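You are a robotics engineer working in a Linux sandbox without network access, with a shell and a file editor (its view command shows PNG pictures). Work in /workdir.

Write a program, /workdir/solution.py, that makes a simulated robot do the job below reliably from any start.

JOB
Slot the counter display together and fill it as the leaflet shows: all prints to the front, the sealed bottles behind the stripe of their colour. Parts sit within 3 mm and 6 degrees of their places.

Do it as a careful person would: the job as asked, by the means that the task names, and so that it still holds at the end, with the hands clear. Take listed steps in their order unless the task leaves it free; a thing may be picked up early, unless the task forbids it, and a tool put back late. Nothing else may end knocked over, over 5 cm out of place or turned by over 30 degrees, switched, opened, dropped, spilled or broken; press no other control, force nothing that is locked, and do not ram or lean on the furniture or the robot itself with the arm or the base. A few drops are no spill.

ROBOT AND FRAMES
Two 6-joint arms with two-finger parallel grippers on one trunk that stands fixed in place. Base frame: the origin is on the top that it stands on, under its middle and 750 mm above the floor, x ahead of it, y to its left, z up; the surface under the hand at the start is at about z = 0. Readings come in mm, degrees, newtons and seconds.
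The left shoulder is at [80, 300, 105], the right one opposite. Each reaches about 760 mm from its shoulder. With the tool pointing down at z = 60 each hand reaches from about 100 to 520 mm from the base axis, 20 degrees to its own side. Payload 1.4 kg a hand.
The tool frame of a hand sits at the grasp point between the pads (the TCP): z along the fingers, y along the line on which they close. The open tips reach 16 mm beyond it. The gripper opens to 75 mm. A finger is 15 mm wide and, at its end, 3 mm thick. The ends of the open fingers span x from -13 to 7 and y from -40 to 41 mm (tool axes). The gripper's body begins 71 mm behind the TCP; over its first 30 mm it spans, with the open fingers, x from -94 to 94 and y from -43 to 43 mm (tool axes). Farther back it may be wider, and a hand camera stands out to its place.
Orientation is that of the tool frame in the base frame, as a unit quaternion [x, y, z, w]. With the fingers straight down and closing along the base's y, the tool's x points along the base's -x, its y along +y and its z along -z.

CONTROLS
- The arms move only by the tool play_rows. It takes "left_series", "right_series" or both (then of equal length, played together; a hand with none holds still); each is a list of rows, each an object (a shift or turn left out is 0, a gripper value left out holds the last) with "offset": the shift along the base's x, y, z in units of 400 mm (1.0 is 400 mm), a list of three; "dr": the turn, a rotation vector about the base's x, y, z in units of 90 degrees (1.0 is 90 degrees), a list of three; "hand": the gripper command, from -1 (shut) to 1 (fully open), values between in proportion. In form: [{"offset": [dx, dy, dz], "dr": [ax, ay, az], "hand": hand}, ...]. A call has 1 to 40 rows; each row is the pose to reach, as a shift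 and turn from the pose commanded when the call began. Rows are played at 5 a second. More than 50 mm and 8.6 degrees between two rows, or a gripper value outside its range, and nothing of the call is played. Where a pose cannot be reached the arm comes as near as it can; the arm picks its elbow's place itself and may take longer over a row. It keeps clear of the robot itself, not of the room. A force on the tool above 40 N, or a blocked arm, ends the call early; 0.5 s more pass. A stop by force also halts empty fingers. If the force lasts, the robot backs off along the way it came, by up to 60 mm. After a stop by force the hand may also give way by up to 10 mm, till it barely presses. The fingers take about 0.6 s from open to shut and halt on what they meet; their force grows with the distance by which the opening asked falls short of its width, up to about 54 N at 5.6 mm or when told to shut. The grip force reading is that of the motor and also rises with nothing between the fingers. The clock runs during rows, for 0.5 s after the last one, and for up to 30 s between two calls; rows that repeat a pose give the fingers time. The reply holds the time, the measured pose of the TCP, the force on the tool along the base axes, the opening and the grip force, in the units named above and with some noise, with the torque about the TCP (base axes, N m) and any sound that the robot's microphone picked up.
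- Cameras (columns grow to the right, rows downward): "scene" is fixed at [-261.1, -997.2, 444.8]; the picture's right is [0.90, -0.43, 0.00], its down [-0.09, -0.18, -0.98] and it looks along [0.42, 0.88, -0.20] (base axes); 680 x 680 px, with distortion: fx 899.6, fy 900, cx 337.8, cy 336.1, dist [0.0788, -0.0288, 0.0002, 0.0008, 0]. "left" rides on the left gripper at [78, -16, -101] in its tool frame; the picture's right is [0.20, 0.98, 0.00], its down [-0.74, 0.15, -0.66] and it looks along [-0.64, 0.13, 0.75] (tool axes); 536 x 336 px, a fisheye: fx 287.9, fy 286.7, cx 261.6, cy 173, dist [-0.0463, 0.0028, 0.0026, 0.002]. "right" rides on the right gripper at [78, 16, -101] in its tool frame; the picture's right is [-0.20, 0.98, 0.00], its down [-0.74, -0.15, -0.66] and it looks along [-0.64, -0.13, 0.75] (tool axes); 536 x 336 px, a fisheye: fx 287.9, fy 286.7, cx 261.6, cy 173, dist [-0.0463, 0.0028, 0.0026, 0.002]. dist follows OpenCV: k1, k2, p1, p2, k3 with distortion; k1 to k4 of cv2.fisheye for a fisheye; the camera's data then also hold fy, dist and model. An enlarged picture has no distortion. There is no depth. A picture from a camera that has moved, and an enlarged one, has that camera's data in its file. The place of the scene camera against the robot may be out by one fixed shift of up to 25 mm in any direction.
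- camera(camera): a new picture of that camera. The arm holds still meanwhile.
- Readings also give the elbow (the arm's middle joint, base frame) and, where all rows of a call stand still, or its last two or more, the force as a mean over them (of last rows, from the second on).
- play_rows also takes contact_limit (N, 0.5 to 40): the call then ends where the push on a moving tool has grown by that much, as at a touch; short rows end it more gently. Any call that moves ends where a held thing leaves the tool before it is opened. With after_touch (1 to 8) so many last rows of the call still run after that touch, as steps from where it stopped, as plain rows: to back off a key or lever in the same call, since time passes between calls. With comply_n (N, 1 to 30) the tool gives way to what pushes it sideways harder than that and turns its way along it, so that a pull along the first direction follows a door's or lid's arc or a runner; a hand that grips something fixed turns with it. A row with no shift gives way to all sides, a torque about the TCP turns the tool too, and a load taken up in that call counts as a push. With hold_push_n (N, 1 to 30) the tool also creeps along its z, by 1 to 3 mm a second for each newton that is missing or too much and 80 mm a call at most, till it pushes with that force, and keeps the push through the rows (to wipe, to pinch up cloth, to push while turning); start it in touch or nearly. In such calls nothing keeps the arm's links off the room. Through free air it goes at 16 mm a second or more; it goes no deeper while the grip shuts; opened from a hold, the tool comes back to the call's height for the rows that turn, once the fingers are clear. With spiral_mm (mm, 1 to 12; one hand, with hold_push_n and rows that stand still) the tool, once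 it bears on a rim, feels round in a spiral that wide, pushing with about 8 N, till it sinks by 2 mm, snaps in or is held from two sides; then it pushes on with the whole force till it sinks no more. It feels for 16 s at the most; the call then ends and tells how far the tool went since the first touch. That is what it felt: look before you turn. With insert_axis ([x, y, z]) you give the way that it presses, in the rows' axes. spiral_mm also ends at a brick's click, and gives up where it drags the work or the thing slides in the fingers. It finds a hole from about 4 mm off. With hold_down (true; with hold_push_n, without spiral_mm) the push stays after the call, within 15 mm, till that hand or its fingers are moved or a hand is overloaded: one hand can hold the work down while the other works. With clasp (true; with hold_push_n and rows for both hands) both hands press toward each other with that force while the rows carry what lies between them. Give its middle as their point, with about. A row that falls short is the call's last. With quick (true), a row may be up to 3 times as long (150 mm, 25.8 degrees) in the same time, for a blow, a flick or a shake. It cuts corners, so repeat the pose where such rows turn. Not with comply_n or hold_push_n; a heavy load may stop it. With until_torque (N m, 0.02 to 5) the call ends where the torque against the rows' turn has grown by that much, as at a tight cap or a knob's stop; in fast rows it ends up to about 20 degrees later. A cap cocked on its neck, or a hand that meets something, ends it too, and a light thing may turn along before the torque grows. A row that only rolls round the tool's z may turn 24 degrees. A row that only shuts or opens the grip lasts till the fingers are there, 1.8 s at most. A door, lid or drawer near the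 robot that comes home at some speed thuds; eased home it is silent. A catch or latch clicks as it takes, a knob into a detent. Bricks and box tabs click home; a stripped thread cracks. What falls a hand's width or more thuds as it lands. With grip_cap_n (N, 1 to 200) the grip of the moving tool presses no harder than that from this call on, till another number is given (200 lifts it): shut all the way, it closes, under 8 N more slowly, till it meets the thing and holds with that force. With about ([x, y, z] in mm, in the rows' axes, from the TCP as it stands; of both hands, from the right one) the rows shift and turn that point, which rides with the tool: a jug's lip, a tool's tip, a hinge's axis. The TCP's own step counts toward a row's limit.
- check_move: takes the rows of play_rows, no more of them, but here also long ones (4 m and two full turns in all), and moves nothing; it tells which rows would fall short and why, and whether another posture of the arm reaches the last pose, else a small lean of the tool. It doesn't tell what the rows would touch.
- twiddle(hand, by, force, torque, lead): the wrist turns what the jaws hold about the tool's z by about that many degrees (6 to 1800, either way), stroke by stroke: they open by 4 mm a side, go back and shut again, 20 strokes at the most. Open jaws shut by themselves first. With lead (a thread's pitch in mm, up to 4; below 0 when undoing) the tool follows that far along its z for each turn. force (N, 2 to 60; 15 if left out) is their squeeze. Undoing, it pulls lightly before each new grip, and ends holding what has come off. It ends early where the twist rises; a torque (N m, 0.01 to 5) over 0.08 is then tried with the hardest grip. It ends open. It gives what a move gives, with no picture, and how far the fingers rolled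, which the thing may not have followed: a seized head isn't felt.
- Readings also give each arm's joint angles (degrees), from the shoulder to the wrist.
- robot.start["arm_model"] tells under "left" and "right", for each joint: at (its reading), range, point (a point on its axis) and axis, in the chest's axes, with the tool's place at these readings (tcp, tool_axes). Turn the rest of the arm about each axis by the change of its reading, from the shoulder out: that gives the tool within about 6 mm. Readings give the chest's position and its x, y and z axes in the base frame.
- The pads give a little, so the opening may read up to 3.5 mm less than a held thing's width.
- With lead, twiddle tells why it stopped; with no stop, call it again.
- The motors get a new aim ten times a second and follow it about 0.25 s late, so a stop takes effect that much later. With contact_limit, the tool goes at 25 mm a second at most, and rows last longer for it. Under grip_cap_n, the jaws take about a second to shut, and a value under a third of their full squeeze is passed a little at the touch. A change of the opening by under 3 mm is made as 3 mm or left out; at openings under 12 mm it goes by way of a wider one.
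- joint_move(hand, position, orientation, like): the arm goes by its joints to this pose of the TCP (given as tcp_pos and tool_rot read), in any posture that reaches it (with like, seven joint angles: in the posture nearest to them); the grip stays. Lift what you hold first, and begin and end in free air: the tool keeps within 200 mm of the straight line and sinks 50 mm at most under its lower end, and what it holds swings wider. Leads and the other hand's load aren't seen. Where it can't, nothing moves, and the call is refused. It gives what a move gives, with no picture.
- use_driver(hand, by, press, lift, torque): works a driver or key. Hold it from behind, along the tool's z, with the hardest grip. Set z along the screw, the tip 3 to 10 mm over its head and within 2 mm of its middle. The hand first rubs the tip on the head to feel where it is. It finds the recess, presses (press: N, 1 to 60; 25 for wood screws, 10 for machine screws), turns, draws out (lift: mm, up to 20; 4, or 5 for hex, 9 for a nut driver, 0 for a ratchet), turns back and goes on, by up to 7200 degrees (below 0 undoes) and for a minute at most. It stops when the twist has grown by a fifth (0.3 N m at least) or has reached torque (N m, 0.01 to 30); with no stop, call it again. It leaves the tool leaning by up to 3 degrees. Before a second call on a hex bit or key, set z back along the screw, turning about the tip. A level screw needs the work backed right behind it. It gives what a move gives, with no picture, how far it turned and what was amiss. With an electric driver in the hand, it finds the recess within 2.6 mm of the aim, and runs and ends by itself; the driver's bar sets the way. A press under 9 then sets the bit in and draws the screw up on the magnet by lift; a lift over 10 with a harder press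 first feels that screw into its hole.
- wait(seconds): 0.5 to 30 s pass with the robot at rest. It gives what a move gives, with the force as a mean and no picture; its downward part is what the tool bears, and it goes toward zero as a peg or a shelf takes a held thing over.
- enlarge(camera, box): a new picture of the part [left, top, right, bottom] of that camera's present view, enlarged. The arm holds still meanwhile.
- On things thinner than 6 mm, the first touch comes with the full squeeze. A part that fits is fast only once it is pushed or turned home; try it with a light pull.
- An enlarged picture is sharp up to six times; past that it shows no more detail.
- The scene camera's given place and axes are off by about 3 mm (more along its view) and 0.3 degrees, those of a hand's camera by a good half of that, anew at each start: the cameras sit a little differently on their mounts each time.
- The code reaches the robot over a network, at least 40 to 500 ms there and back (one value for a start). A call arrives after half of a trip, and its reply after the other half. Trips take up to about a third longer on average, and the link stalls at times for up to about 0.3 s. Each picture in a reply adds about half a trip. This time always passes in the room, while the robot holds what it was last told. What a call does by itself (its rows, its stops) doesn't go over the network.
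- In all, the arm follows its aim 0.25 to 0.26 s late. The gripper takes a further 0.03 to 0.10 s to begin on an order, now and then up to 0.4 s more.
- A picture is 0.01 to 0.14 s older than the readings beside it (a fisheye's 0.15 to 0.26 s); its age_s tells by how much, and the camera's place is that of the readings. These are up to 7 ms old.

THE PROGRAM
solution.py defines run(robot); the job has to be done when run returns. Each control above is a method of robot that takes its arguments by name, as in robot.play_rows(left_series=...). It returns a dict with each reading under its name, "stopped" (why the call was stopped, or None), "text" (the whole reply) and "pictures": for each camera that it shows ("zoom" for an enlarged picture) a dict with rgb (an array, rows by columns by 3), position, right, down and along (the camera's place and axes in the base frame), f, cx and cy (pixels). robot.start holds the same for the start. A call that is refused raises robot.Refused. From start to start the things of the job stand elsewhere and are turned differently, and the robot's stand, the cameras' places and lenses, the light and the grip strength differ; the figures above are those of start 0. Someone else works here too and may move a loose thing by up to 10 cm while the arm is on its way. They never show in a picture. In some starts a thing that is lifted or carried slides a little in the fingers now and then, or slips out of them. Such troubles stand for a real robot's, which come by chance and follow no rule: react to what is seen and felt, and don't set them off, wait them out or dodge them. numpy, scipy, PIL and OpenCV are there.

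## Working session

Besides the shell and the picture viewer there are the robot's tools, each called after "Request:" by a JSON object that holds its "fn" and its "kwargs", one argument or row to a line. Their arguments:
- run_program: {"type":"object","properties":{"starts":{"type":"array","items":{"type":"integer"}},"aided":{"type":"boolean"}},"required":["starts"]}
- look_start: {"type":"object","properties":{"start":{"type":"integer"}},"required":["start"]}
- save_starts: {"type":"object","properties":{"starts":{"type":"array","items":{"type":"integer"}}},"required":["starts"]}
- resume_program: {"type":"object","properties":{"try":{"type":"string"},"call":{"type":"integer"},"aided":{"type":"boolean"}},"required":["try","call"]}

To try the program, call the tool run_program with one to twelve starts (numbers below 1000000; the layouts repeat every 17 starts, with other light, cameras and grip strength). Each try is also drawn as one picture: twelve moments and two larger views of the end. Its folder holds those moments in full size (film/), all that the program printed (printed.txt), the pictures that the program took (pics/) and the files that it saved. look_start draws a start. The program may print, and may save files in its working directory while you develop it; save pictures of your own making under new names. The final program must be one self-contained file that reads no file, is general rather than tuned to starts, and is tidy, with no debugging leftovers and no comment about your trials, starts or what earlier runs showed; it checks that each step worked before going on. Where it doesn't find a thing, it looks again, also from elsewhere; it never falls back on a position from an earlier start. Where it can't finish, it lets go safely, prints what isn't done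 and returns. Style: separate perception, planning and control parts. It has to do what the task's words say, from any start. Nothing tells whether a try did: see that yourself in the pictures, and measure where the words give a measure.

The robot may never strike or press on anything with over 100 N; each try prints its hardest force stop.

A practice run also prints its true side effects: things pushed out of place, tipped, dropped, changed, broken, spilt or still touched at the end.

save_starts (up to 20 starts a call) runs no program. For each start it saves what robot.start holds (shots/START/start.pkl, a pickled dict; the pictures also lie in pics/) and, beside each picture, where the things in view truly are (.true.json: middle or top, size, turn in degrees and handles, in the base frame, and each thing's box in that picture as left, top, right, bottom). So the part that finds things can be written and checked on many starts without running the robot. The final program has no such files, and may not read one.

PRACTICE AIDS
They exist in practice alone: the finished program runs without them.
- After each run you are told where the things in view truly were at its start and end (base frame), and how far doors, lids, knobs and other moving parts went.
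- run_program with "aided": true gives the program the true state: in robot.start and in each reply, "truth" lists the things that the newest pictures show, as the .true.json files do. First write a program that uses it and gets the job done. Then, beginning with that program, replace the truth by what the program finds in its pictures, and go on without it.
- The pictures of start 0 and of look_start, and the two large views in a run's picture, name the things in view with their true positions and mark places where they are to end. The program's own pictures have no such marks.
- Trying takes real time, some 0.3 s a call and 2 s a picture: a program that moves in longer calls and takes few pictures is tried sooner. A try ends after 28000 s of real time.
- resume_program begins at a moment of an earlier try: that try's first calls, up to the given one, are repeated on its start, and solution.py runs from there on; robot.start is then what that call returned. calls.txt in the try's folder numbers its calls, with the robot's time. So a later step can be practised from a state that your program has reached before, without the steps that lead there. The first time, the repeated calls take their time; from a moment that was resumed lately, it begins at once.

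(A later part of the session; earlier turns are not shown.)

```bash
cd /workdir; ls; ls src dev bak | head -150; cat src/6b_plans.py
```

```text
__pycache__
bak
build.sh
dev
mont.py
pics
runs
shots
solution.py
src
start0
v
bak:
dev_020
src_013
src_019
src_020
src_025
src_026
src_027b
src_029
src_030

dev:
ba.py
baseP.pkl
baseT.pkl
basefit.py
bheld.pkl
bres.pkl
e1.py
e2.py
e3.py
e4.py
e5.py
e6.py
e7.py
e8.py
ed.py
end.py
ev.py
exp1.py
exp_common.py
held.pkl
held_025.pkl
hooks.py
jumps.py
kfit.py
kfit2.py
kin0.py
lib.py
p1_geom.py
p3_view.py
p4_edges.py
rackP.pkl
rackfit.py
reach.py
rep.py
t1.py
t10.py
t11.py
t12.py
t13.py
t14.py
t15.py
t16.py
t17.py
t18.py
t19.py
t2.py
t20.py
t21.py
t22.py
t23.py
t24.py
t25.py
t3.py
t30.py
t31.py
t32.py
t33.py
t34.py
t35.py
t36.py
t37.py
t38.py
t39.py
t4.py
t40.py
t41.py
t42.py
t43.py
t44.py
t45.py
t46.py
t47.py
t48.py
t49.py
t5.py
t50.py
t51.py
t52.py
t53.py
t54.py
t55.py
t56.py
t57.py
t58.py
t59.py
t6.py
t60.py
t61.py
t62.py
t63.py
t64.py
t65.py
t66.py
t67.py
t68.py
t69.py
t7.py
t70.py
t71.py
t8.py
t9.py
var

src:
1_geom.py
2_things.py
3_view.py
4_edges.py
4b_bottles.py
5_scene.py
6a_kin.py
6b_plans.py
7_arm.py
8_job.py


SAFE_HEIGHT = 170.0      # the open fingers pass over the bottles at this height

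# Where the hands look from, given from the base (left hand) and from the rack (right hand).
LEFT_STATIONS = [tool_pose((35, -110, 150), -90, 15), tool_pose((5, -50, 150), -80),
                 tool_pose((35, -10, 170), 0, 25), tool_pose((5, 55, 145))]
RIGHT_STATIONS = [tool_pose((-40, -110, 175), 60, 10), tool_pose((-70, -50, 165), 20, 10),
                  tool_pose((-20, -60, 150), 90, 15), tool_pose((60, -120, 170), 90, 40)]

SEARCH_STATIONS = [tool_pose((290, 215, SAFE_HEIGHT)), tool_pose((290, 90, 215), -30, 15),
                   tool_pose((260, 320, SAFE_HEIGHT), 0, 10), tool_pose((380, 230, SAFE_HEIGHT), -50, 10)]
HIGH_SEARCH_STATIONS = [tool_pose((290, 420, 270), -60), tool_pose((290, 120, 270), 30), tool_pose((170, 120, 270))]


# The places, from a part's seat, over a slot's mouth and inside it; and for each try, a shift along the part.
Gate = namedtuple("Gate", "over inside sways", defaults=[(0,) * 6])


def gate(height, attitude=np.eye(4), depth=10):
    """The gate of a slot whose mouth is at that height."""
    return Gate(shift(z=height + 3.5) @ attitude, shift(z=height - depth) @ attitude)


def left_corner_first(inward):
    """The sign tilted in its own plane about its left corner, which is set a little toward the middle.

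    It leans back a little, so that it clears the side boards.
    """
    return shift(inward - 64.5) @ pose(turn(-X) @ turn(-Y * 6)) @ shift(64.5)


# How a part goes in: the tool's pose on it, the places (from its seat) that it passes on its way down,
# the slots that it has to enter, its play once it is in, the tool's way off it, how closely it is aimed,
# and its pose on the seat as it is let go.
Plan = namedtuple("Plan", "grasp way gates play away within home", defaults=[shift(z=30), 0.8, np.eye(4)])
SIDE_PLAN = Plan(tool_pose((-4, 0, 58), 0, 20), [shift(z=52)], [gate(40)], (0.4, 0.4, 0.3, 0.8, 0.3, 0.4))
CROSSING = gate(25)._replace(sways=(0, -3, 1, -3, 4, -1))     # the long divider may lean either way
SHORT_PLAN = Plan(tool_pose((-26, 0, 44), 0, 15), [shift(z=62)], [gate(50), CROSSING, gate(8)],
                  (0.4, 0.4, 0.3, 1.5, 0.5, 0.4))
PLANS = {
    "left side board": SIDE_PLAN,
    "right side board": SIDE_PLAN,
    "long divider": Plan(tool_pose((-5, 0, 43), 0, 10), [flat_pose(0, 0, 20, 85), flat_pose(0, 0, 20, 16)], [gate(8)],
                         (0.4, 0.4, 0.3, 8, 0.3, 0.3)),
    "left short divider": SHORT_PLAN,
    "right short divider": SHORT_PLAN,
    "front board": Plan(tool_pose((-8, 0, 45), 0, 12), [shift(0, -4, 62), shift(0, -4, 46)], [gate(40)],
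                        (0.4, 0.4, 0.3, 0.8, 0.3, 0.4)),
}
FRAME = list(PLANS)
PLANS["sign"] = Plan(tool_pose((40, 0, 160), 180, 70), [shift(0, 14, 62), shift(0, 4, 50) @ left_corner_first(2.7)],
                     [gate(40, left_corner_first(2.7), 13),
                      Gate(shift(z=32) @ left_corner_first(0.6), shift(-0.5, 0, 27))],
                     (0.4, 0.4, 0.3, 1, 0.3, 0.4), shift(0, -60, 20))
LEANING = pose(turn(X * 4.5))        # holding the ticket so, the gripper clears the bottles
PLANS["price ticket"] = Plan(tool_pose((0, 0, 37)), [shift(0, -4, 20) @ LEANING], [gate(8, LEANING)],
                             (1, 0.4, 0.3, 4, 0.3, 0.5), home=LEANING)
BOTTLE_PLAN = Plan(None, [], [gate(72), gate(42)], (1, 1, 0.3, 0.3, 0.3, 1), shift(z=42), 1.2, shift(-1))
SEATED = (4.5, 4, 5.5)               # a part that is seen so near its place lies within the walls of its seat
STRIPE_STATION = tool_pose((-75, 0, 130), 0, 5)
SIGN_STATIONS = [tool_pose((-40, 135, 200), -29, 45), tool_pose((40, 190, 185), -50, 25),
                 tool_pose((137, 170, 175), -84, 10), tool_pose((137, 72, 150), -84, 7)]
WAY_TO_FRONT = [tool_pose((x, y, 175), -90) for x, y in ((135, 130), (-100, 130), (-100, -60))]
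BOTTLE_STATIONS = [tool_pose((40, 120, 175), 10, 10), tool_pose((80, 110, 170), 80, 10),
                   tool_pose((-63, 120, 185), 50, 5)]
MORE_BOTTLE_STATIONS = [tool_pose((120, 20, 175), 10, 15), tool_pose((130, 170, 175), 30, 20),
                        tool_pose((20, 220, 175), 70, 20), tool_pose((-90, 130, 175), 85, 10)]
BOTTLE_GRIP = BOTTLE_HEIGHT - 6      # the height on a bottle at which it is taken
HAND_POINTS = np.hstack([np.mgrid[-20:21:20, -35:36:70, -50:-29:20].reshape(3, -1),         # fingers, body, wrist
                         np.mgrid[-94:95:23.5, -45:46:22.5, -101:-70:30].reshape(3, -1),
                         np.mgrid[-40:81:30, -40:41:40, -191:-130:30].reshape(3, -1)]).T
AXIS_POINTS = np.linspace(0 * Z, BOTTLE_HEIGHT * Z, 9)
BY_COVER = tool_pose((0, 0, 107), 180, 65)     # the ways to take a fallen bottle, the handiest first
BY_BODY = [(flat_pose(0, 0, roll), tool_pose((0, 0, along), 180, lean) @ flat_pose(0, 0, flip))
           for roll in (0, 14, -14) for lean in (90, 75, 105) for along in (40, 20, 54) for flip in (0, 180)]
CARRY_HEIGHT = 158.0                 # a bottle's foot passes over the others at this height


def on_table(thing, z=0.0):
    return flat_pose(*thing.pose[:2, 3], yaw_of(thing.pose), z)


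def raised(tool, height=SAFE_HEIGHT):
    return shift(z=max(height - tool[2, 3], 0)) @ tool


def astride_ticket(back):
    """The tool's pose, from the ticket's seat, with the fingertips on both sides of its top and so far behind it."""
    return shift(0, back, 29) @ pose(turn(X * 9)) @ tool_pose((0, 0, 13))


def bottle_grasp(kinematics, bottle, base):
    """The tool's pose on a bottle with which the arm best reaches both it and, with its print in front, its seat."""
    def cost(heading, lean, flip):
        grasp = tool_pose((0, 0, BOTTLE_GRIP), heading, lean)
        stands = flat_pose(*bottle.pose[:2, 3], yaw_of(bottle.pose) + flip, bottle.pose[2, 3])
        goals = (shift(z=12) @ stands @ grasp, shift(z=60) @ base @ bottle.seat @ grasp)
        return sum(hindrance(kinematics, goal, base) for goal in goals) + abs(heading) / 40 + lean / 30

    options = [(heading, lean, flip) for heading in (-40, -20, 0, 20, 40) for lean in (8, 18) for flip in (0, 180)
               if abs(wrap(yaw_of(bottle.pose) + flip + heading - bearing(kinematics, bottle.waist))) < 105]
    heading, lean, flip = min(options, key=lambda option: cost(*option))
    return tool_pose((0, 0, BOTTLE_GRIP), heading, lean), flip


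def bearing(kinematics, point):
    """The heading from an arm's shoulder to a point."""
    x, y = point[:2] - kinematics.points[0, :2]
    return np.degrees(np.arctan2(y, x))


def overhead(kinematics, point, back=0.0, height=190.0):
    """The tool's pose over a point, or so far short of it, with the wrist unturned."""
    return flat_pose(*point[:2], bearing(kinematics, point)) @ tool_pose((-back, 0, height))


def clearance(points, bottles):
    """How far the points keep from the axes of the bottles."""
    axes = [apply(bottle.pose, AXIS_POINTS) for bottle in bottles]
    return min((np.linalg.norm(points[:, None] - axis, axis=2).min() for axis in axes), default=np.inf)


def hindrance(kinematics, tool, base, bottles=()):
    """How far the arm misses a pose, and how far it reaches into the room of something else.

    The room is that of the display, the leaflet behind it, the wall to its left, the table and the bottles.
    """
    miss, wrist = kinematics.reach(tool)
    points = apply(tool, HAND_POINTS)
    x, y, z = apply(inverse(base), np.vstack([points, wrist + 35 * Y, wrist + 75 * X])).T
    display, leaflet = np.min([75 - np.abs(x), 88 - np.abs(y), 150 - z], axis=0), np.minimum(x - 220 - 0.3 * z, 135 - y)
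    return miss + max(np.max([display, leaflet, y - 350, 20 - z]), 30 - clearance(points, bottles), 0)


def amid(places):
    """The middle of the places that lie close together."""
    distances = np.linalg.norm(places - np.mean(places, axis=0), axis=1)
    return np.mean(np.array(places)[distances <= max(100, distances.min())], axis=0)


def righting(kinematics, bottle, base, others, middle):
    """The two moves that stand a fallen bottle up, each with the tool's pose on it, its width there, and its goal.

    It is first laid across the arm near the middle of the tray, so that the hand can get at its cover from the end.
    """
    def cost(grasp, *goals):
        tools = [goal @ grasp @ shift(z=back) for goal in goals for back in (0, -35)]
        return max(hindrance(kinematics, tool, base, others) for tool in tools)

    def laid_and_stood(aside, across):
        place = shift(*middle + aside * X)
        heading = bearing(kinematics, place[:3, 3])
        return place @ lying(heading + across) @ shift(z=15), place @ flat_pose(0, 0, heading + 180)

    def awkwardness(laid, stood):
        return cost(BY_COVER, laid, stood) + max(50 - clearance(apply(laid, AXIS_POINTS), others), 0)

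    options = [laid_and_stood(aside, across) for aside in (0, 25, -25, 50, -50) for across in (-70, -60, -80, -90)]
    laid, stood = handiest(options, lambda option: awkwardness(*option))
    roll, grasp = handiest(BY_BODY, lambda option: cost(option[1], bottle.pose @ option[0], laid))
    if max(cost(grasp, bottle.pose @ roll, laid), awkwardness(laid, stood)) > 20:
        return []
    return [(roll @ grasp, 2 * LABEL_RADIUS, laid @ inverse(roll)), (BY_COVER, Bottle.thickness, stood)]


def handiest(options, cost):
    """The cheapest of the options; of those that cost about the same, the first."""
    return options[np.argmin([cost(option) + 0.1 * k for k, option in enumerate(options)])]


def facing(bottle, grasp):
    """The tool's pose, turned as in that grasp, from which its camera sees the whole of a fallen bottle."""
    return bottle.pose @ grasp @ shift(*apply(inverse(grasp), 60 * Z) - (-25, 0, 115))
```

```bash
cd /workdir; cat src/8_job.py
```

```text
class Job:
    """The leaflet's steps."""

    def __init__(self, robot):
        self.left, self.right = Arm(robot, "left"), Arm(robot, "right")
        self.scene = Scene([self.left.hand, self.right.hand])
        self.base, self.rack, self.boards = self.scene.base, self.scene.rack, self.scene.boards
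        self.free_places = []      # where bottles have been taken from

    def steps(self):
        """The sign is taken up first because it stands in the way of the boards beside it."""
        steps = [("find the base and the rack", self.survey), ("take up the sign", self.take_sign)]
        steps += [("fit the " + name, partial(self.fit_board, self.boards[name])) for name in FRAME]
        steps += [(f"put in bottle {count + 1} of {CELLS}", self.fit_bottle) for count in range(CELLS)]
        return steps + [("fit the sign", self.fit_sign),
                        ("fit the price ticket", partial(self.fit_board, self.boards["price ticket"])),
                        ("stand the price ticket upright", self.right_ticket)]

    # ---- finding the base and the rack

    def survey(self):
        """Finds the base and the rack, and learns the left arm's errors from them."""
        arm = self.left
        for each in (self.left, self.right):
            each.move(raised(each.tool))
        view = self.find([self.base, self.rack])
        self.calibrate(arm, [on_table(self.base) @ station for station in LEFT_STATIONS], view)
        view = arm.look()
        self.scene.update(view, [self.base])
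        self.scene.note_white(view)

    def find(self, missing):
        """Searches from one station after another till the things are found. Returns the last picture."""
        arm = self.left
        for station in HIGH_SEARCH_STATIONS if self.scene.bottles else SEARCH_STATIONS:
            arm.move(raised(arm.tool, station[2, 3]), station, opening=None if arm.load else 75)
            view = arm.look()
            missing = [root for root in missing if not self.scene.find(view, root)]
            if not missing:
                return view
        raise Trouble(f"the {missing[0].name} is not found")

    def calibrate(self, arm, stations, view=None, known=()):
        """Looks at the base and the rack from several stations, and learns the arm's errors from that."""
        sightings, misses = [], []
        for station in [None] * (view is not None) + stations:
            if station is not None:
                arm.move(station, opening=10)
                arm.learn()
                view = arm.look()
            for root in (self.rack, self.base) if known else (self.base, self.rack):
                seen = self.scene.sight(view, root, roughly=len(sightings) < 4)
                if seen is not None:
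                    sightings.append(Sighting(arm.angles, arm.read_camera, root, seen))
                    misses = calibrate(arm.kinematics, sightings, known)
                    arm.locate(view.read_pose)
                    view.pose = arm.camera
        agreeing = [sighting.thing for sighting, miss in zip(sightings, misses) if miss < 8]
        if len(agreeing) < 4 or agreeing.count(self.rack) < 2:
            arm.kinematics.set_errors(0 * arm.kinematics.errors)
            arm.locate(view.read_pose)
            raise Moved(self.rack)

    # ---- bringing a held part into its seat

    def tool_for(self, arm, part, place):
        """The tool's pose that brings a held part to a place given from its seat."""
        return self.base.pose @ part.seat @ place @ inverse(part.pose) @ arm.tool

    def place_of(self, part):
        return inverse(self.base.pose @ part.seat) @ part.pose

    def watch(self, arm, part, close=True):
        """Looks at a held part and the display, with the left hand's camera. Returns how well the display agrees."""
        around = np.vstack([apply(part.pose, part.foot * 1.2), apply(self.base.pose @ part.seat, part.foot * 1.2)])
        around = np.vstack([around + 25 * axis for axis in (X, -X, Y, -Y)])
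        if isinstance(part, Bottle):
            around = np.vstack([around, apply(part.pose, part.shape.corners)])
        agreement = self.scene.note_held(self.left.look(around if close else None), part, close)
        if isinstance(part, Bottle) or arm is self.right:
            arm.lead_with(part)
        return agreement

    def hover(self, arm, part, place, within):
        """Brings a held part to a place by sight."""
        for _ in range(5):
            goal = self.tool_for(arm, part, place)
            arm.move(goal, step=12)
            arm.correct(goal, within, 2)
            self.watch(arm, part)
            miss = np.abs(apply(self.place_of(part), part.foot) - apply(place, part.foot)).max(axis=0)
            if np.all(miss < (1.3 * within, within, 5)):
                return

    def pass_gate(self, arm, part, slot, within):
        """Lowers a held part into a slot. Where it lands on the rim, it starts again from against its slide."""
        bias = np.zeros(2)
        for sway in slot.sways:
            aside = shift(*bias + (sway, 0))
            self.hover(arm, part, aside @ slot.over, within)
            before = self.place_of(part)[:3, 3]
            arm.move(self.tool_for(arm, part, aside @ slot.inside), step=2.5)
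            self.watch(arm, part)
            if np.max((apply(self.place_of(part), part.foot) - apply(slot.inside, part.foot))[:, 2]) < 7:
                return
            bias = np.clip(0.3 * (before - self.place_of(part)[:3, 3]), -1.2, 1.2)[:2]
        arm.move(shift(z=15) @ arm.tool, step=8)
        raise Trouble("it does not enter its slot")

    def lower(self, arm, part, plan):
        """Brings a held part down into its seat. Returns its place there, also where it drops the last of the way."""
        if self.watch(arm, part, close=False) < 0.2 and self.watch(arm, part, close=False) < 0.2:
            raise Moved(self.base)
        for place in plan.way:
            self.hover(arm, part, place, 2.0)
        self.pass_gate(arm, part, plan.gates[0], plan.within)
        try:
            for slot in plan.gates[1:]:
                self.pass_gate(arm, part, slot, plan.within)
            for press in (5, 8, 11):
                arm.move(self.tool_for(arm, part, shift(z=-press) @ plan.home), step=5)
                self.watch(arm, part)
                if apply(self.place_of(part), part.foot)[:, 2].max() < 2:
                    break
            arm.move(self.tool_for(arm, part, shift(z=-1) @ plan.home))
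        except Slipped:
            return shift(z=4)
        return self.place_of(part)

    def sits(self, part, plan):
        """Looks whether a part that was let go sits in its place."""
        for points in (None, apply(part.pose, 1.2 * part.shape.corners)):
            view = self.left.look(points)
            self.scene.refit(view, self.scene.frame(but=part))
            self.scene.best_of(view, [part], [part.seat @ plan.home, part.offset], LET_GO)
            if np.all(np.abs(apply(self.place_of(part), part.foot) - part.foot) < SEATED):
                part.home, part.play = part.seat, np.array(plan.play, float)
                return True
        return False

    def put_in(self, arm, part, plan):
        """Puts a held part into its seat. Where it is then seen not to sit, it is taken again."""
        grasp = inverse(part.offset)
        for tries_left in (2, 1, 0):
            place = self.lower(arm, part, plan)
            arm.release()
            part.put(self.base, part.seat @ place, LET_GO)
            arm.move(plan.away @ arm.tool, step=12)
            if self.sits(part, plan):
                return
            if not tries_left or not self.grasp(arm, part, part.pose @ grasp):
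                raise Stuck("it does not sit in its place")
            arm.move(shift(z=plan.gates[0].over[2, 3] - self.place_of(part)[2, 3]) @ arm.tool, step=7)

    def grasp(self, arm, part, goal, width=None):
        """Goes the last of the way to a part and grips it. Returns whether it is held; if not, the hand goes back."""
        before = arm.tool
        arm.move(goal, step=8)
        arm.correct(goal, 1.2, 2)
        if not arm.grip(part, width or part.thickness):
            arm.move(before, step=12)
        return arm.load is part

    # ---- boards

    def pick(self, arm, board, approach):
        """Takes a board by its faces and draws it up out of the rack."""
        def goal():
            return on_table(board, board.pose[2, 3]) @ PLANS[board.name].grasp

        arm.move(approach @ goal(), opening=24)
        if self.scene.refit(arm.look(), self.scene.on(self.rack), COARSE) < 0.3:
            raise Moved(self.rack)
        near = moved(goal(), 0.2 * six_of(approach))
        arm.move(near, step=20)
        arm.correct(near, 1.5)
        self.scene.refit(arm.look(), self.scene.on(self.rack))
        held = goal()
        if not self.grasp(arm, board, held):
            arm.move(approach @ held, step=12)
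            raise Trouble("the fingers missed it")
        arm.move(shift(z=28) @ held, step=7)

    def fit_board(self, board):
        """The left hand takes a board from the rack, unless it holds it already, and puts it into its seat."""
        arm, plan = self.left, PLANS[board.name]
        if arm.load is None:
            arm.move(raised(arm.tool), raised(on_table(board) @ plan.grasp), opening=24)
            self.pick(arm, board, shift(z=55))
            arm.move(shift(0, 30, 70) @ arm.tool)
        start = self.tool_for(arm, board, plan.way[0])
        lift = shift(z=max(100 - self.place_of(board)[2, 3], 0))
        arm.move(lift @ arm.tool, shift(z=100 - plan.way[0][2, 3]) @ start, shift(z=6) @ start)
        self.put_in(arm, board, plan)

    def take_sign(self):
        """The right hand takes the sign by its edge and holds it aside till its turn comes."""
        arm = self.right
        self.left.move(raised(self.left.tool), on_table(self.base) @ LEFT_STATIONS[-1])
        self.calibrate(arm, [on_table(self.rack) @ station for station in RIGHT_STATIONS], known=(self.base, self.rack))
        self.pick(arm, self.boards["sign"], shift(y=-60))
        arm.move(shift(0, -150, 5) @ arm.tool, step=20)

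    def fit_sign(self):
        """The right hand brings the sign, and the left one watches: first from afar, then from behind the display."""
        arm, sign, plan = self.right, self.boards["sign"], PLANS["sign"]
        if arm.load is None:
            raise Stuck("it is no longer in the hand")
        afar, *way_round = (on_table(self.base) @ station for station in SIGN_STATIONS)
        self.left.move(raised(self.left.tool), afar, opening=2)
        if self.scene.refit(self.left.look(), self.scene.frame(), COARSE) < 0.2:
            raise Moved(self.base)
        waiting, start = arm.tool, shift(10, 0, 12) @ self.tool_for(arm, sign, plan.way[0])
        beside = shift(0, -200, 5) @ start
        arm.move(beside, start, step=25)
        arm.correct(start, 2, 2)
        try:
            self.scene.find_sign(self.left.look())
            self.left.move(*way_round)
            self.put_in(arm, sign, plan)
        except Trouble:
            arm.move(raised(arm.tool, start[2, 3]), start, beside, waiting, step=15)
            raise
        arm.move(shift(30, -330, 30) @ arm.tool, step=25)
        self.left.move(*(on_table(self.base) @ station for station in WAY_TO_FRONT))

    def right_ticket(self):
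        """The ticket has play enough to lean. Where it does, the fingers close loosely about its top to stand it up."""
        arm, ticket, bias = self.left, self.boards["price ticket"], 0.0
        for tried in range(7):
            seat = self.base.pose @ ticket.seat
            arm.move(shift(z=10) @ arm.tool, seat @ shift(0, -28, 25) @ astride_ticket(0), step=10, opening=20)
            view = arm.look(apply(seat, ticket.shape.corners * (2.5, 40, 1)))
            self.scene.refit(view, self.scene.frame(but=ticket))
            lean = self.scene.note_lean(view, ticket)
            if -6 <= lean <= 3:
                arm.move(shift(-20, 0, 100) @ arm.tool)
                return
            bias += 0.7 * np.sign(lean) * (tried > 0)
            goal = self.base.pose @ ticket.seat @ astride_ticket(0.9 * np.sign(lean) + bias) @ inverse(arm.hand.pads)
            arm.move(shift(z=14) @ goal, goal, step=5)
            arm.correct(goal, 0.7, 2)
            for opening in (4.2, 20):
                arm.set_fingers(opening)
        raise Trouble("it leans")

    # ---- bottles

    def read_stripes(self):
        """Looks at the front board's face."""
        arm = self.left
        for lift in (0, 25):
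            arm.move(raised(arm.tool), on_table(self.base, lift) @ STRIPE_STATION, opening=75)
            view = arm.look()
            self.scene.refit(view, self.scene.frame(), COARSE)
            if self.scene.note_stripes(view):
                return
        self.scene.stripes = {}
        raise Trouble("the stripes cannot be read")

    def find_bottles(self, stations):
        arm, views = self.left, []
        for station in stations:
            arm.move(raised(arm.tool), on_table(self.base) @ station, opening=75)
            views.append(arm.look())
        self.scene.note_bottles(views)

    def look_at(self, bottle):
        return self.left.look(apply(bottle.pose, bottle.shape.corners * (1.8, 1.8, 1)))

    def set_down(self, bottle, place):
        """Sets the held bottle down at a place outside the display, and lets go of it."""
        arm = self.left
        arm.move(shift(z=-3) @ place @ inverse(bottle.offset), step=4)
        arm.release()
        bottle.put(None, place, STANDING)
        arm.move(arm.tool @ shift(z=-45), step=12, opening=arm.opening + 10)

    def move_fallen(self, bottle, grasp, width, place):
        """Takes a fallen bottle, which has that width at the grasp, to a place. Returns whether it could be taken."""
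        arm, station = self.left, facing(bottle, grasp)
        arm.move(raised(station, 150), station, opening=width + 30)
        if self.scene.sight_bottle(self.look_at(bottle), bottle) < 0.25:
            return False
        arm.move(bottle.pose @ grasp @ shift(z=-35), step=20, opening=width + 22)
        arm.learn()
        if not self.grasp(arm, bottle, bottle.pose @ grasp, width):
            return False
        over = shift(z=15) @ place @ grasp
        arm.move(raised(arm.tool, 150), overhead(arm.kinematics, place[:3, 3]), raised(over, 150), over, step=20)
        arm.correct(over, 1.5, 2)
        if np.linalg.norm(difference(over, arm.tool)) > 20:
            raise Stuck("a fallen bottle cannot be stood up")
        self.set_down(bottle, place)
        arm.move(raised(arm.tool, 150), overhead(arm.kinematics, bottle.waist, 40))
        return True

    def stand_up(self, bottle):
        """Stands a fallen bottle on the tray. Returns whether that worked."""
        arm = self.left
        arm.move(raised(arm.tool), overhead(arm.kinematics, bottle.waist, 70, SAFE_HEIGHT), opening=75)
        if not self.free_places or self.scene.sight_bottle(self.look_at(bottle), bottle) < 0.35:
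            return False
        others = [other for other in self.scene.loose_bottles() if other is not bottle]
        moves = righting(arm.kinematics, bottle, self.base.pose, others, amid(self.free_places))
        return bool(moves) and all(self.move_fallen(bottle, *move) for move in moves)

    def take_bottle(self, bottle):
        """Takes a standing bottle by its cover from above. Returns whether that worked."""
        arm, scene = self.left, self.scene
        arm.move(raised(arm.tool), overhead(arm.kinematics, bottle.waist, 40, 165) @ pose(turn(Y * -10)), opening=50)
        arm.learn()
        view = self.look_at(bottle)
        if scene.sight_bottle(view, bottle) < 0.4 or not scene.note_print(view, bottle):
            return False
        grasp, flip = bottle_grasp(arm.kinematics, bottle, self.base.pose)
        bottle.offset = bottle.offset @ flat_pose(0, 0, flip)
        for height in (38, 14):
            goal = shift(z=height) @ on_table(bottle, bottle.pose[2, 3]) @ grasp
            arm.move(goal, step=15 if height < 20 else 35, opening=42)
            arm.correct(goal, 2)
            view = self.look_at(bottle)
            if scene.sight_bottle(view, bottle) < 0.25:
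                return False
            scene.note_print(view, bottle)
        place = on_table(bottle, bottle.pose[2, 3])
        if not self.grasp(arm, bottle, place @ grasp):
            return False
        self.free_places.append(place[:3, 3])
        arm.lead_with(bottle)
        arm.move(shift(z=25) @ arm.tool, step=10)
        if scene.follow_bottle(self.look_at(bottle), bottle, COARSE) > 10:
            self.set_down(bottle, place)
            raise Trouble("it slides in the fingers")
        return True

    def fetch_bottle(self):
        """Takes the next bottle. Where none is as it was last seen, it searches again, then from elsewhere."""
        for stations in (None, BOTTLE_STATIONS, BOTTLE_STATIONS, MORE_BOTTLE_STATIONS, MORE_BOTTLE_STATIONS):
            if stations:
                self.find_bottles(stations)
            for bottle in self.scene.loose_bottles():
                if (not bottle.lies or self.stand_up(bottle)) and self.take_bottle(bottle):
                    return
        raise Trouble("no bottle is found that can be taken")

    def fit_bottle(self):
        """Carries a bottle over the others and lowers it into its cell, with its print to the front."""
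        arm = self.left
        if not self.scene.stripes:
            self.read_stripes()
        if arm.load is None:
            self.fetch_bottle()
        bottle = arm.load
        above = [self.tool_for(arm, bottle, shift(z=z)) for z in (CARRY_HEIGHT - TILE_TOP, 112)]
        arm.move(shift(z=CARRY_HEIGHT - bottle.pose[2, 3]) @ arm.tool, *above, step=25)
        self.put_in(arm, bottle, BOTTLE_PLAN)

    # ---- when things go wrong

    def attempt(self, step):
        """Does a step, and starts it again where it fails."""
        for tries_left in (2, 1, 0):
            try:
                return step()
            except Moved as moved_thing:
                if not tries_left:
                    raise
                self.find([moved_thing.thing])
            except Stuck:
                raise
            except Trouble:
                if not tries_left:
                    raise

    def put_back(self, arm):
        """Sets what a hand holds back where it was taken, feeling for its slot."""
        over = shift(z=25) @ arm.taken_at
        height = max(arm.tool[2, 3] + 20, over[2, 3] + (125 if arm is self.left else 25))
        arm.move(*(shift(z=height - tool[2, 3]) @ tool for tool in (arm.tool, over)), step=20)
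        for aside in (0, 1.5, -1.5, 3, -3, 4.5, -4.5):
            arm.move(over @ shift(y=aside), step=20)
            arm.correct(over @ shift(y=aside), 0.8, 3)
            arm.move(arm.taken_at @ shift(y=aside), step=4)
            if arm.tool[2, 3] < arm.taken_at[2, 3] + 9:
                break
        arm.release()
        arm.move((shift(z=60) if arm is self.left else shift(0, -150, 20)) @ arm.tool, step=15)

    def stand_down(self):
        """Empties the hands and lifts them clear."""
        for arm in (self.left, self.right):
            try:
                if arm.load is not None:
                    self.put_back(arm)
                arm.move(raised(arm.tool))
            except Trouble as trouble:
                print(f"Could not empty the {arm.side} hand: {trouble}.")


def run(robot):
    """Does the steps in their order. Where one cannot be done, lets go safely and prints what is left."""
    job = Job(robot)
    steps = job.steps()
    for done, (name, step) in enumerate(steps):
        try:
            job.attempt(step)
        except (Trouble, robot.Refused) as trouble:
            print(f"Could not {name}: {trouble}.")
            job.stand_down()
            print("Not done:", "; ".join(name for name, _ in steps[done:]))
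            return
    print("The display is put together and filled.")
```

```bash
cd /workdir; cat src/7_arm.py; cat dev/hooks.py; cat build.sh
```

```text
# ======================================================================================
# Control
# ======================================================================================

class Trouble(Exception):
    """A step could not be done."""


class Moved(Trouble):
    """The base or the rack is not where it was."""

    def __init__(self, thing):
        super().__init__(f"the {thing.name} is not where it was")
        self.thing = thing


class Slipped(Trouble):
    """A held part has left the fingers."""


class Stuck(Trouble):
    """A step cannot be started again."""


class Arm:
    """One arm with its gripper and camera. All poses given to it and read from it are true ones."""

    FRICTION = np.array([0.25, 0.15, 0.52, 0.31, 0.28, 0.3])   # degrees by which a joint stops short of its aim
    LOAD_FRICTION = np.array([0, 0.06, 0, 0.15, 0.1, 0])       # and so much more for each N m that it bears
    BACKLASH = np.array([0.15, 0, 0, 0, 0, 0.07])              # degrees by which a link trails its motor

    def __init__(self, robot, side):
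        self.robot, self.side = robot, side
        self.kinematics = Kinematics(robot.start, side)
        self.lens = View(robot.start["pictures"][side])
        self.hand = Gripper()
        self.aim = self.read_pose(robot.start)                   # the pose last commanded, as it would be read
        self.mount = inverse(self.aim) @ self.lens.read_pose
        self.angles = self.wanted = np.array(robot.start[side + "_joint angles"])[JOINTS]
        self.sag = np.zeros(6)                                   # by how much each joint's aim has to lead at rest
        self.tip = np.eye(4)                                     # the point of the tool or its load that leads
        self.load, self.load_opening = None, 0.0
        self.taken_at = self.taken_from = None                   # where the tool and its load were at the grip
        self.take(robot.start)

    @property
    def tool(self):
        return self.hand.pose

    def read_pose(self, reply):
        return pose(Rotation.from_quat(reply[self.side + "_tool_rot"]).as_matrix(), reply[self.side + "_tcp_pos"])

    def take(self, reply):
        """Takes in the readings of a reply."""
        motors, read = np.array(reply[self.side + "_joint angles"])[JOINTS], self.read_pose(reply)
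        tool, slope = self.kinematics.jacobian(motors)
        self.motors = motors + np.linalg.solve(slope.T @ slope + 4 * np.eye(6), slope.T @ difference(read, tool))
        self.angles = np.clip(self.angles, self.motors - self.BACKLASH, self.motors + self.BACKLASH)
        self.opening = reply[self.side + "_opening"]
        self.hand.shape = gripper_shape(self.opening)
        self.locate(read @ self.mount)

    def locate(self, read_camera):
        kinematics = self.kinematics
        self.read_camera = kinematics.forward(self.angles) @ inverse(kinematics.forward(self.motors)) @ read_camera
        self.camera = kinematics.true_camera(self.angles, self.read_camera)
        self.hand.offset = kinematics.true_tool(self.angles, self.read_camera @ inverse(self.mount))

    def look(self, points=None):
        """A picture: the whole view, or an enlarged part of it that holds the given points."""
        if points is None:
            picture = self.robot.camera(camera=self.side)["pictures"][self.side]
        else:
            size = np.array([self.lens.width, self.lens.height])
            pixels = np.clip(self.lens.project(apply(inverse(self.camera), points)), 0, size)
            side = int(np.clip(np.ptp(pixels, axis=0).max() + 24, 100, size.min()))
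            corner = np.clip((pixels.min(axis=0) + pixels.max(axis=0) - side) / 2, 0, size - side).astype(int)
            part = np.r_[corner, corner + side].tolist()
            picture = self.robot.enlarge(camera=self.side, box=part)["pictures"]["zoom"]
        view = View(picture)
        self.locate(view.read_pose)
        view.pose, view.hand = self.camera, copy(self.hand)
        return view

    def play(self, aims, opening=None, **options):
        """Commands the poses, one a row. Returns whether they were played to the end."""
        for first in range(0, len(aims), 40):
            part = aims[first:first + 40]
            rows = [{"offset": list(six[:3] / 400), "dr": list(six[3:] / 90)}
                    for six in (difference(aim, self.aim) for aim in part)]
            if opening is not None:
                rows[0]["hand"] = float(np.clip(opening / 37.5 - 1, -1, 1))
            reply = self.robot.play_rows(**{self.side + "_series": rows}, **options)
            self.take(reply)
            self.aim = self.read_pose(reply) if reply["stopped"] else part[-1]
            if self.load is not None and self.opening < self.load_opening / 2:
                self.load.put(*self.taken_from)
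                self.load, self.tip = None, np.eye(4)
                raise Slipped("it slipped out of the fingers")
            if reply["stopped"]:
                return False
            if any("out of reach" in key for key in reply):
                self.rest_here(reply)
                return False
        return True

    def rest_here(self, reply):
        """After rows that fell short, makes the pose reached the pose commanded."""
        try:
            self.take(self.robot.joint_move(hand=self.side, position=reply[self.side + "_tcp_pos"],
                                            orientation=reply[self.side + "_tool_rot"]))
        except self.robot.Refused:
            pass
        self.aim = self.read_pose(reply)

    def move(self, *goals, step=35.0, opening=None, **options):
        """Goes through the goals along straight lines, by about step a row, each joint led against its friction."""
        kinematics = self.kinematics
        aims, last, angles, lead = [self.aim], self.tool @ self.tip, self.angles, np.zeros(6)
        for goal in goals:
            six = difference(goal @ self.tip, last)
            count = int(np.ceil(max(np.linalg.norm(six[:3]) / step, np.linalg.norm(six[3:]) / 6.5, 0.01)))
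            for k in range(1, count + 1):
                between = moved(last, six * k / count) @ inverse(self.tip)
                before, angles = angles, kinematics.solve(between, angles, self.tip)
                lead = np.clip(lead + (angles - before) / 0.2, -1, 1)
                friction = self.FRICTION + self.LOAD_FRICTION * np.abs(np.r_[0, kinematics.weight_torques(angles), 0])
                aim = kinematics.forward(angles + self.sag + lead * (friction + self.BACKLASH))
                aims += rows_between(aims[-1], aim)
            last = goal @ self.tip
        self.wanted, self.angles = angles, angles - lead
        return self.play(aims[1:] + aims[-1:], opening, **options)

    def correct(self, goal, within=0.7, tries=1):
        """Moves again while the tool is off the goal that it was sent to, and learns the sag from the miss."""
        for _ in range(tries):
            six = difference(self.kinematics.true_forward(self.wanted) @ self.tip, self.tool @ self.tip)
            if max(np.linalg.norm(six[:3]), 1.5 * np.linalg.norm(six[3:])) < within:
                return
            sag, before = self.sag, self.tool
            self.learn()
            self.move(goal)
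            if np.linalg.norm((self.tool - before)[:3, 3]) < 0.15 * (np.linalg.norm(six[:3]) - 1):
                self.sag = sag       # the tool is held up by something
                return

    def learn(self):
        miss = self.wanted - self.angles
        self.sag = np.clip(self.sag + 0.6 * np.clip(miss, -0.8, 0.8), -1.3, 1.3)

    def set_fingers(self, opening, **options):
        self.play([self.aim] * 2, opening, **options)

    def grip(self, part, width):
        """Shuts the fingers on a part. Returns whether they hold something of that width; if not, they open again."""
        opening = self.opening
        self.set_fingers(0, grip_cap_n=part.squeeze)
        if self.opening < 0.35 or abs(self.opening + 1 - width) > 1 + width / 8:
            self.set_fingers(opening)
            return False
        self.load, self.load_opening = part, self.opening
        self.taken_at, self.taken_from = self.tool, (part.carrier, part.offset, part.play)
        held = inverse(self.tool) @ part.pose
        part.taken = self.hand.flatten(held) if isinstance(part, Board) else held
        part.put(self.hand, part.taken, part.play)
        return True

    def release(self):
        self.load, self.tip = None, np.eye(4)
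        self.set_fingers(self.load_opening + 12)

    def lead_with(self, part):
        """From now on the part's foot keeps to the way that is asked, where the tool cannot."""
        self.tip = shift(*(inverse(self.tool) @ part.pose)[:3, 3])


def rows_between(start, end):
    """Poses from start to end, no farther apart than a row may go."""
    six = difference(end, start)
    count = int(np.ceil(max(np.linalg.norm(six[:3]) / 48, np.linalg.norm(six[3:]) / 8.3, 0.01)))
    return [moved(start, six * k / count) for k in range(1, count + 1)]


# ---------------- development hooks (not part of the final program) ----------------
import pickle, traceback, time as _time, base64, os
np.set_printoptions(precision=1, suppress=True, linewidth=200)
LOG = []
RESUME = globals().get('RESUME'); STOP = globals().get('STOP')
class Recorder:
    def __init__(s, robot, first=0):
        s._r = robot; s.start = robot.start; s.Refused = robot.Refused; s.n = first; s.last = robot.start
        LOG.append(('start', s.n, {}, s._strip(robot.start)))
    def _strip(s, r):
        r = dict(r); r['pictures'] = {k: {a: b for a, b in v.items() if a != 'rgb'} for k, v in r.get('pictures', {}).items()}; return r
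    def truth(s, things):
        things = things.get('things', things) if isinstance(things, dict) else things
        try:
            line = '; '.join('%s %s y%s t%s' % (_ab(t['name']), ','.join('%g' % v for v in t.get('centre', ())), t.get('yaw'), t.get('tilt')) for t in things)
        except Exception: line = str(things)[:300]
        _tr.write('%d %s\n' % (s.n, line)); _tr.flush()
    def __getattr__(s, name):
        def call(**kw):
            s.n += 1
            r = getattr(s._r, name)(**kw)
            for p in r.get('pictures', {}).values(): p['call'] = s.n
            LOG.append((name, s.n, kw, s._strip(r)))
            if 'time_s' in r: s.last = r
            if r.get('stopped'): say('  STOPPED', s.n, r['stopped'], r['text'][:200])
            if 'truth' in r: s.truth(r['truth'])
            for k in r:
                if 'reach' in k or 'sound' in k or 'slip' in k: say('  NOTE', s.n, k, r[k])
            return r
        return call
_out = open('trace.txt', 'w'); _tr = open('truth.txt', 'w')
def say(*a):
    print(*a, file=_out); _out.flush()
_view_init = View.__init__
def _vi(s, picture):
    _view_init(s, picture); s.call = picture.get('call', 0)
View.__init__ = _vi
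def _state(t):
    return dict(name=t.name, pose=t.pose, home=t.home, offset=t.offset, play=t.play, carrier=None if t.carrier is None else t.carrier.name,
                opening=2 * (np.abs(t.shape.solids[1].corners[:, 1]).max() - 27.5) if t.name == 'gripper' else None)
_fit = fit
def _ab(n): return ''.join(w[0] for w in n.split()) if ' ' in n else n
def fit(view, things, others, reaches):
    before = [_state(t) for t in things]
    q = _fit(view, things, others, reaches)
    LOG.append(('fit', view.call, dict(camera=view.pose, before=before, after=[_state(t) for t in things], others=[_state(t) for t in others], reaches=reaches), q))
    if not _quiet: say('  fit', view.call, things[0].name, six_of(things[0].pose), len(things), '%.2f' % q)
    return q
def _wrap(cls, name, after):
    f = getattr(cls, name, None)
    if f is None: return
    def g(self, *a, **k):
        r = f(self, *a, **k); after(self, r, *a, **k); return r
    setattr(cls, name, g)
def _watched(job, r, arm, part, *a, **k):
    P = job.place_of(part); holder = job.right if part.carrier is job.right.hand else job.left
    say('    at', (apply(P, part.foot) - part.foot).ravel(), 'rot', six_of(P)[3:], 'hand', six_of(inverse(part.pose) @ holder.tool @ pose(np.diag([-1., 1, -1]))), 'F', np.array(ROBOT.last[holder.side + '_contact_force']))
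_wrap(Job, 'watch', _watched)
_best_of = Scene.best_of
def best_of(sc, view, things, guesses, play, *a):
    global _quiet; _quiet = True; part = things[0]
    r = _best_of(sc, view, things, guesses, play, *a); _quiet = False
    say('  best_of', view.call, _ab(part.name), len(guesses), '%.2f' % r, 'play %g' % play[0], six_of(inverse(part.seat) @ part.offset) if part.carrier is sc.base else six_of(inverse(guesses[0]) @ part.offset)); return r
Scene.best_of = best_of; _quiet = False
_wrap(Gripper, 'note_plane', lambda h, r, *a: say('    plane', np.array(h.planes[-1])[[1, 3, 5]].round(2).tolist(), np.median(h.planes, 0)[[1, 3, 5]].round(2).tolist()))
_wrap(Job, 'sits', lambda job, r, part, *a: say('  SITS', _ab(part.name), r))
_wrap(Scene, 'note_lean', lambda sc, r, *a: say('  LEAN', r))
_wrap(Scene, 'note_stripes', lambda sc, r, *a: say('  stripes', r, sc.stripes))
_wrap(Scene, 'find', lambda sc, r, view, root, near=False: say('  FIND', 'near' * near, root.name, r, six_of(root.pose)))
_search = search
def search(*a):
    r = _search(*a); say('    search', six_of(r[0]), '%.2f' % r[1]); return r
_pass_gate = Job.pass_gate
def pass_gate(job, arm, part, slot, within):
    n = ROBOT.n; _pass_gate(job, arm, part, slot, within); say('  GATE', _ab(part.name), '%.0f' % (slot.inside[2, 3] + 10), 'calls', ROBOT.n - n)
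Job.pass_gate = pass_gate
_wrap(Arm, 'move', lambda arm, r, *g, **k: say('  move', ROBOT.n, arm.side[0], arm.tool[:3, 3].round(), 'miss', difference(arm.tool, g[-1]), 'dq', (arm.angles - arm.wanted).round(1), 'sag', arm.sag))
_wrap(Arm, 'grip', lambda arm, r, *g, **k: say('  grip', ROBOT.n, arm.side[0], arm.opening, np.array(ROBOT.last[arm.side + '_contact_force'])))
_wrap(Job, 'calibrate', lambda job, r, arm, *g, **k: say('  calibrated', arm.kinematics.errors, six_of(job.base.pose), six_of(job.rack.pose)))
_wrap(Scene, 'note_bottles', lambda sc, r, *a: say('  bottles', [(b.kind, b.waist.round().tolist()) for b in sc.bottles if b.carrier is None]))
_wrap(Scene, 'follow_bottle', lambda sc, r, *a: say('    slide %.1f' % r))
_righting = righting
def righting(*a):
    r = _righting(*a); say('  RIGHTING', [(six_of(g), w, six_of(p)) for g, w, p in r]); return r
_read_print = read_print
def read_print(view, bottle, others):
    r = _read_print(view, bottle, others); say('    print %.1f doubt %.2f yaw %.1f' % (*r, yaw_of(bottle.pose) + r[0])); return r
_spot = spot_bottles
def spot_bottles(*a):
    r = _spot(*a); say('    spots', len(a[2]), ' '.join('%s%.2f(%d,%d%s)' % (k[0], s, p[0], p[1], '' if t[2, 2] > .5 else ' h%d' % np.degrees(np.arctan2(t[1, 2], t[0, 2]))) for s, k, p, t in r[:9])); return r
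def _seats(job):
    pass
def _things(job):
    return [job.base, job.rack, job.left.hand, job.right.hand] + job.scene.parts()
def _save(job, k):
    T = _things(job)
    d = dict(new=1, free=job.free_places, white=job.scene.white, stripes=job.scene.stripes, loads=[a.load and T.index(a.load) for a in (job.left, job.right)], step=k, call=ROBOT.n, start=START, bottles=[b.kind for b in job.scene.bottles],
             things=[(None if t.carrier is None else T.index(t.carrier), {a: b for a, b in vars(t).items() if a not in ('shape', 'carrier')}) for t in T],
             arms=[dict({a: b for a, b in vars(arm).items() if isinstance(b, (np.ndarray, float, list))}, errors=arm.kinematics.errors) for arm in (job.left, job.right)],
             job={a: b for a, b in vars(job).items() if isinstance(b, (np.ndarray, float, int))})
    pickle.dump(d, open('ck%d.pkl' % k, 'wb'))
def _load(job, d, reply):
    job.scene.bottles[:] = [Bottle(c) for c in d['bottles']]
    T = _things(job)
    for t, (c, v) in zip(T, d['things']):
        vars(t).update({a: b for a, b in v.items() if a in ('home', 'offset', 'play', 'planes', 'taken') or t in job.scene.bottles}); t.carrier = None if c is None else T[c]
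    for arm, v in zip((job.left, job.right), d['arms']):
        v = dict(v); v.setdefault('tip', np.eye(4)); arm.kinematics.set_errors(v.pop('errors')); vars(arm).update(v)
        if np.linalg.norm((arm.aim - arm.read_pose(reply))[:3, 3]) > 15: arm.aim = arm.read_pose(reply); arm.angles = np.array(reply[arm.side + '_joint angles'])[JOINTS]
        arm.take(reply)
    for arm in (job.left, job.right):
        if 'new' not in d:
            for t in T:
                if t.carrier is arm.hand: t.home = t.offset = inverse(arm.tool) @ arm.camera @ t.offset
        arm.taken_from = (job.rack, job.boards['sign'].in_rack, IN_RACK)
        arm.load = ([t for t in T if t.carrier is arm.hand] + [None])[0]
        if arm.load is not None and arm.taken_at is None: arm.load_opening = arm.opening; arm.taken_at = arm.tool
    job.scene.stripes = dict((k, v) if isinstance(k, str) else (v, k) for k, v in d.get('stripes', {}).items()); job.free_places = d.get('free', [np.r_[p, 3.] for p in globals().get('FREE', [])])
    vars(job).update(d['job']); job.scene.white = d.get('white', np.array([160., 165, 160]))
DROP = globals().get('DROP', {}); DROP_TOL = globals().get('DROP_TOL', .55)
_take = Job.take_bottle
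def take_bottle(job, bottle):
    r = _take(job, bottle); k = sum(b.carrier is job.base for b in job.scene.bottles)
    if DROP.pop('random', None):
        g = np.random.default_rng(int(abs(sum(START['left_tcp_pos']) + sum(START['right_tcp_pos'])) * 10)); DROP[int(g.integers(6))] = (50, float(g.integers(-9, 9) * 20), 30)
    drops = next((v for p, v in DROP.items() if isinstance(p, tuple) and np.abs(np.subtract(p, START['left_tcp_pos'][:3] + START['right_tcp_pos'][:3])).max() < DROP_TOL), DROP)
    if r and k in drops:
        h, heading, tip = drops.pop(k); arm = job.left; c = arm.tool[:3, 3]; arm.tip = np.eye(4)
        R = shift(*c) @ pose(turn(turn(Z * heading) @ Y * tip)) @ shift(*-c)
        arm.move(shift(z=h) @ R @ arm.tool, step=15); say('  DROPPING', ROBOT.n, k, h, heading, tip)
        arm.load = None; arm.set_fingers(45); bottle.put(*arm.taken_from); arm.move(shift(z=30) @ arm.tool); raise Slipped('dropped for practice')
    return r
Job.take_bottle = take_bottle
_steps = Job.steps
def _dev_steps(job):
    steps = _steps(job); first = 0
    if RESUME:
        _load(job, CK, NOW); first = CK['step'] + 1
    def wrapped(k, name, step):
        def f():
            say('STEP', k, name, 'call', ROBOT.n, 't', ROBOT.last['time_s'])
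            try: step()
            except Trouble as e: say('  TROUBLE', ROBOT.n, repr(e)); raise
            except Exception: say(traceback.format_exc()); raise
            _save(job, k); _seats(job)
        return f
    return [(name, wrapped(k, name, step)) for k, (name, step) in enumerate(steps)][first:STOP]
Job.steps = _dev_steps
_run = run
def run(robot):
    global ROBOT, START, CK, NOW
    ROBOT = Recorder(robot); NOW = START = robot.start
    if RESUME:
        CK = pickle.loads(base64.b64decode(RESUME)); START = CK['start']; ROBOT.start = dict(START, pictures={k: dict(v, rgb=v['rgb'] if v['rgb'] is not None else np.zeros(v['size'], np.uint8)) for k, v in START['pictures'].items()}); ROBOT.n = CK['call']
    START = dict(START, pictures={k: dict(v, rgb=None, size=v['rgb'].shape if v['rgb'] is not None else v['size']) for k, v in START['pictures'].items() if k != 'scene'})
    try: _run(ROBOT)
    except Exception: print(traceback.format_exc()[-600:])
    say('END call', ROBOT.n, 't', ROBOT.last['time_s'], 'cpu', _time.process_time())
    pickle.dump(LOG, open('log.pkl', 'wb'))
#!/bin/sh
# build.sh final | build.sh [STOP [RUN STEP]]
cd /workdir; cat src/*.py > solution.py
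if [ "$1" != final ]; then
  echo "STOP = ${1:-None}" >> solution.py
  [ -n "$2" ] && python3 -c "
import base64,pickle,glob,sys
f=sorted(glob.glob('runs/$2/ck$3.pkl'))[-1]; b=open(f,'rb').read()
print('RESUME =',base64.b64encode(b)); print(f,'call',pickle.loads(b)['call'],file=sys.stderr)" >> solution.py
  echo "$EXTRA" >> solution.py; cat dev/hooks.py >> solution.py
fi
python3 -m py_compile solution.py
```

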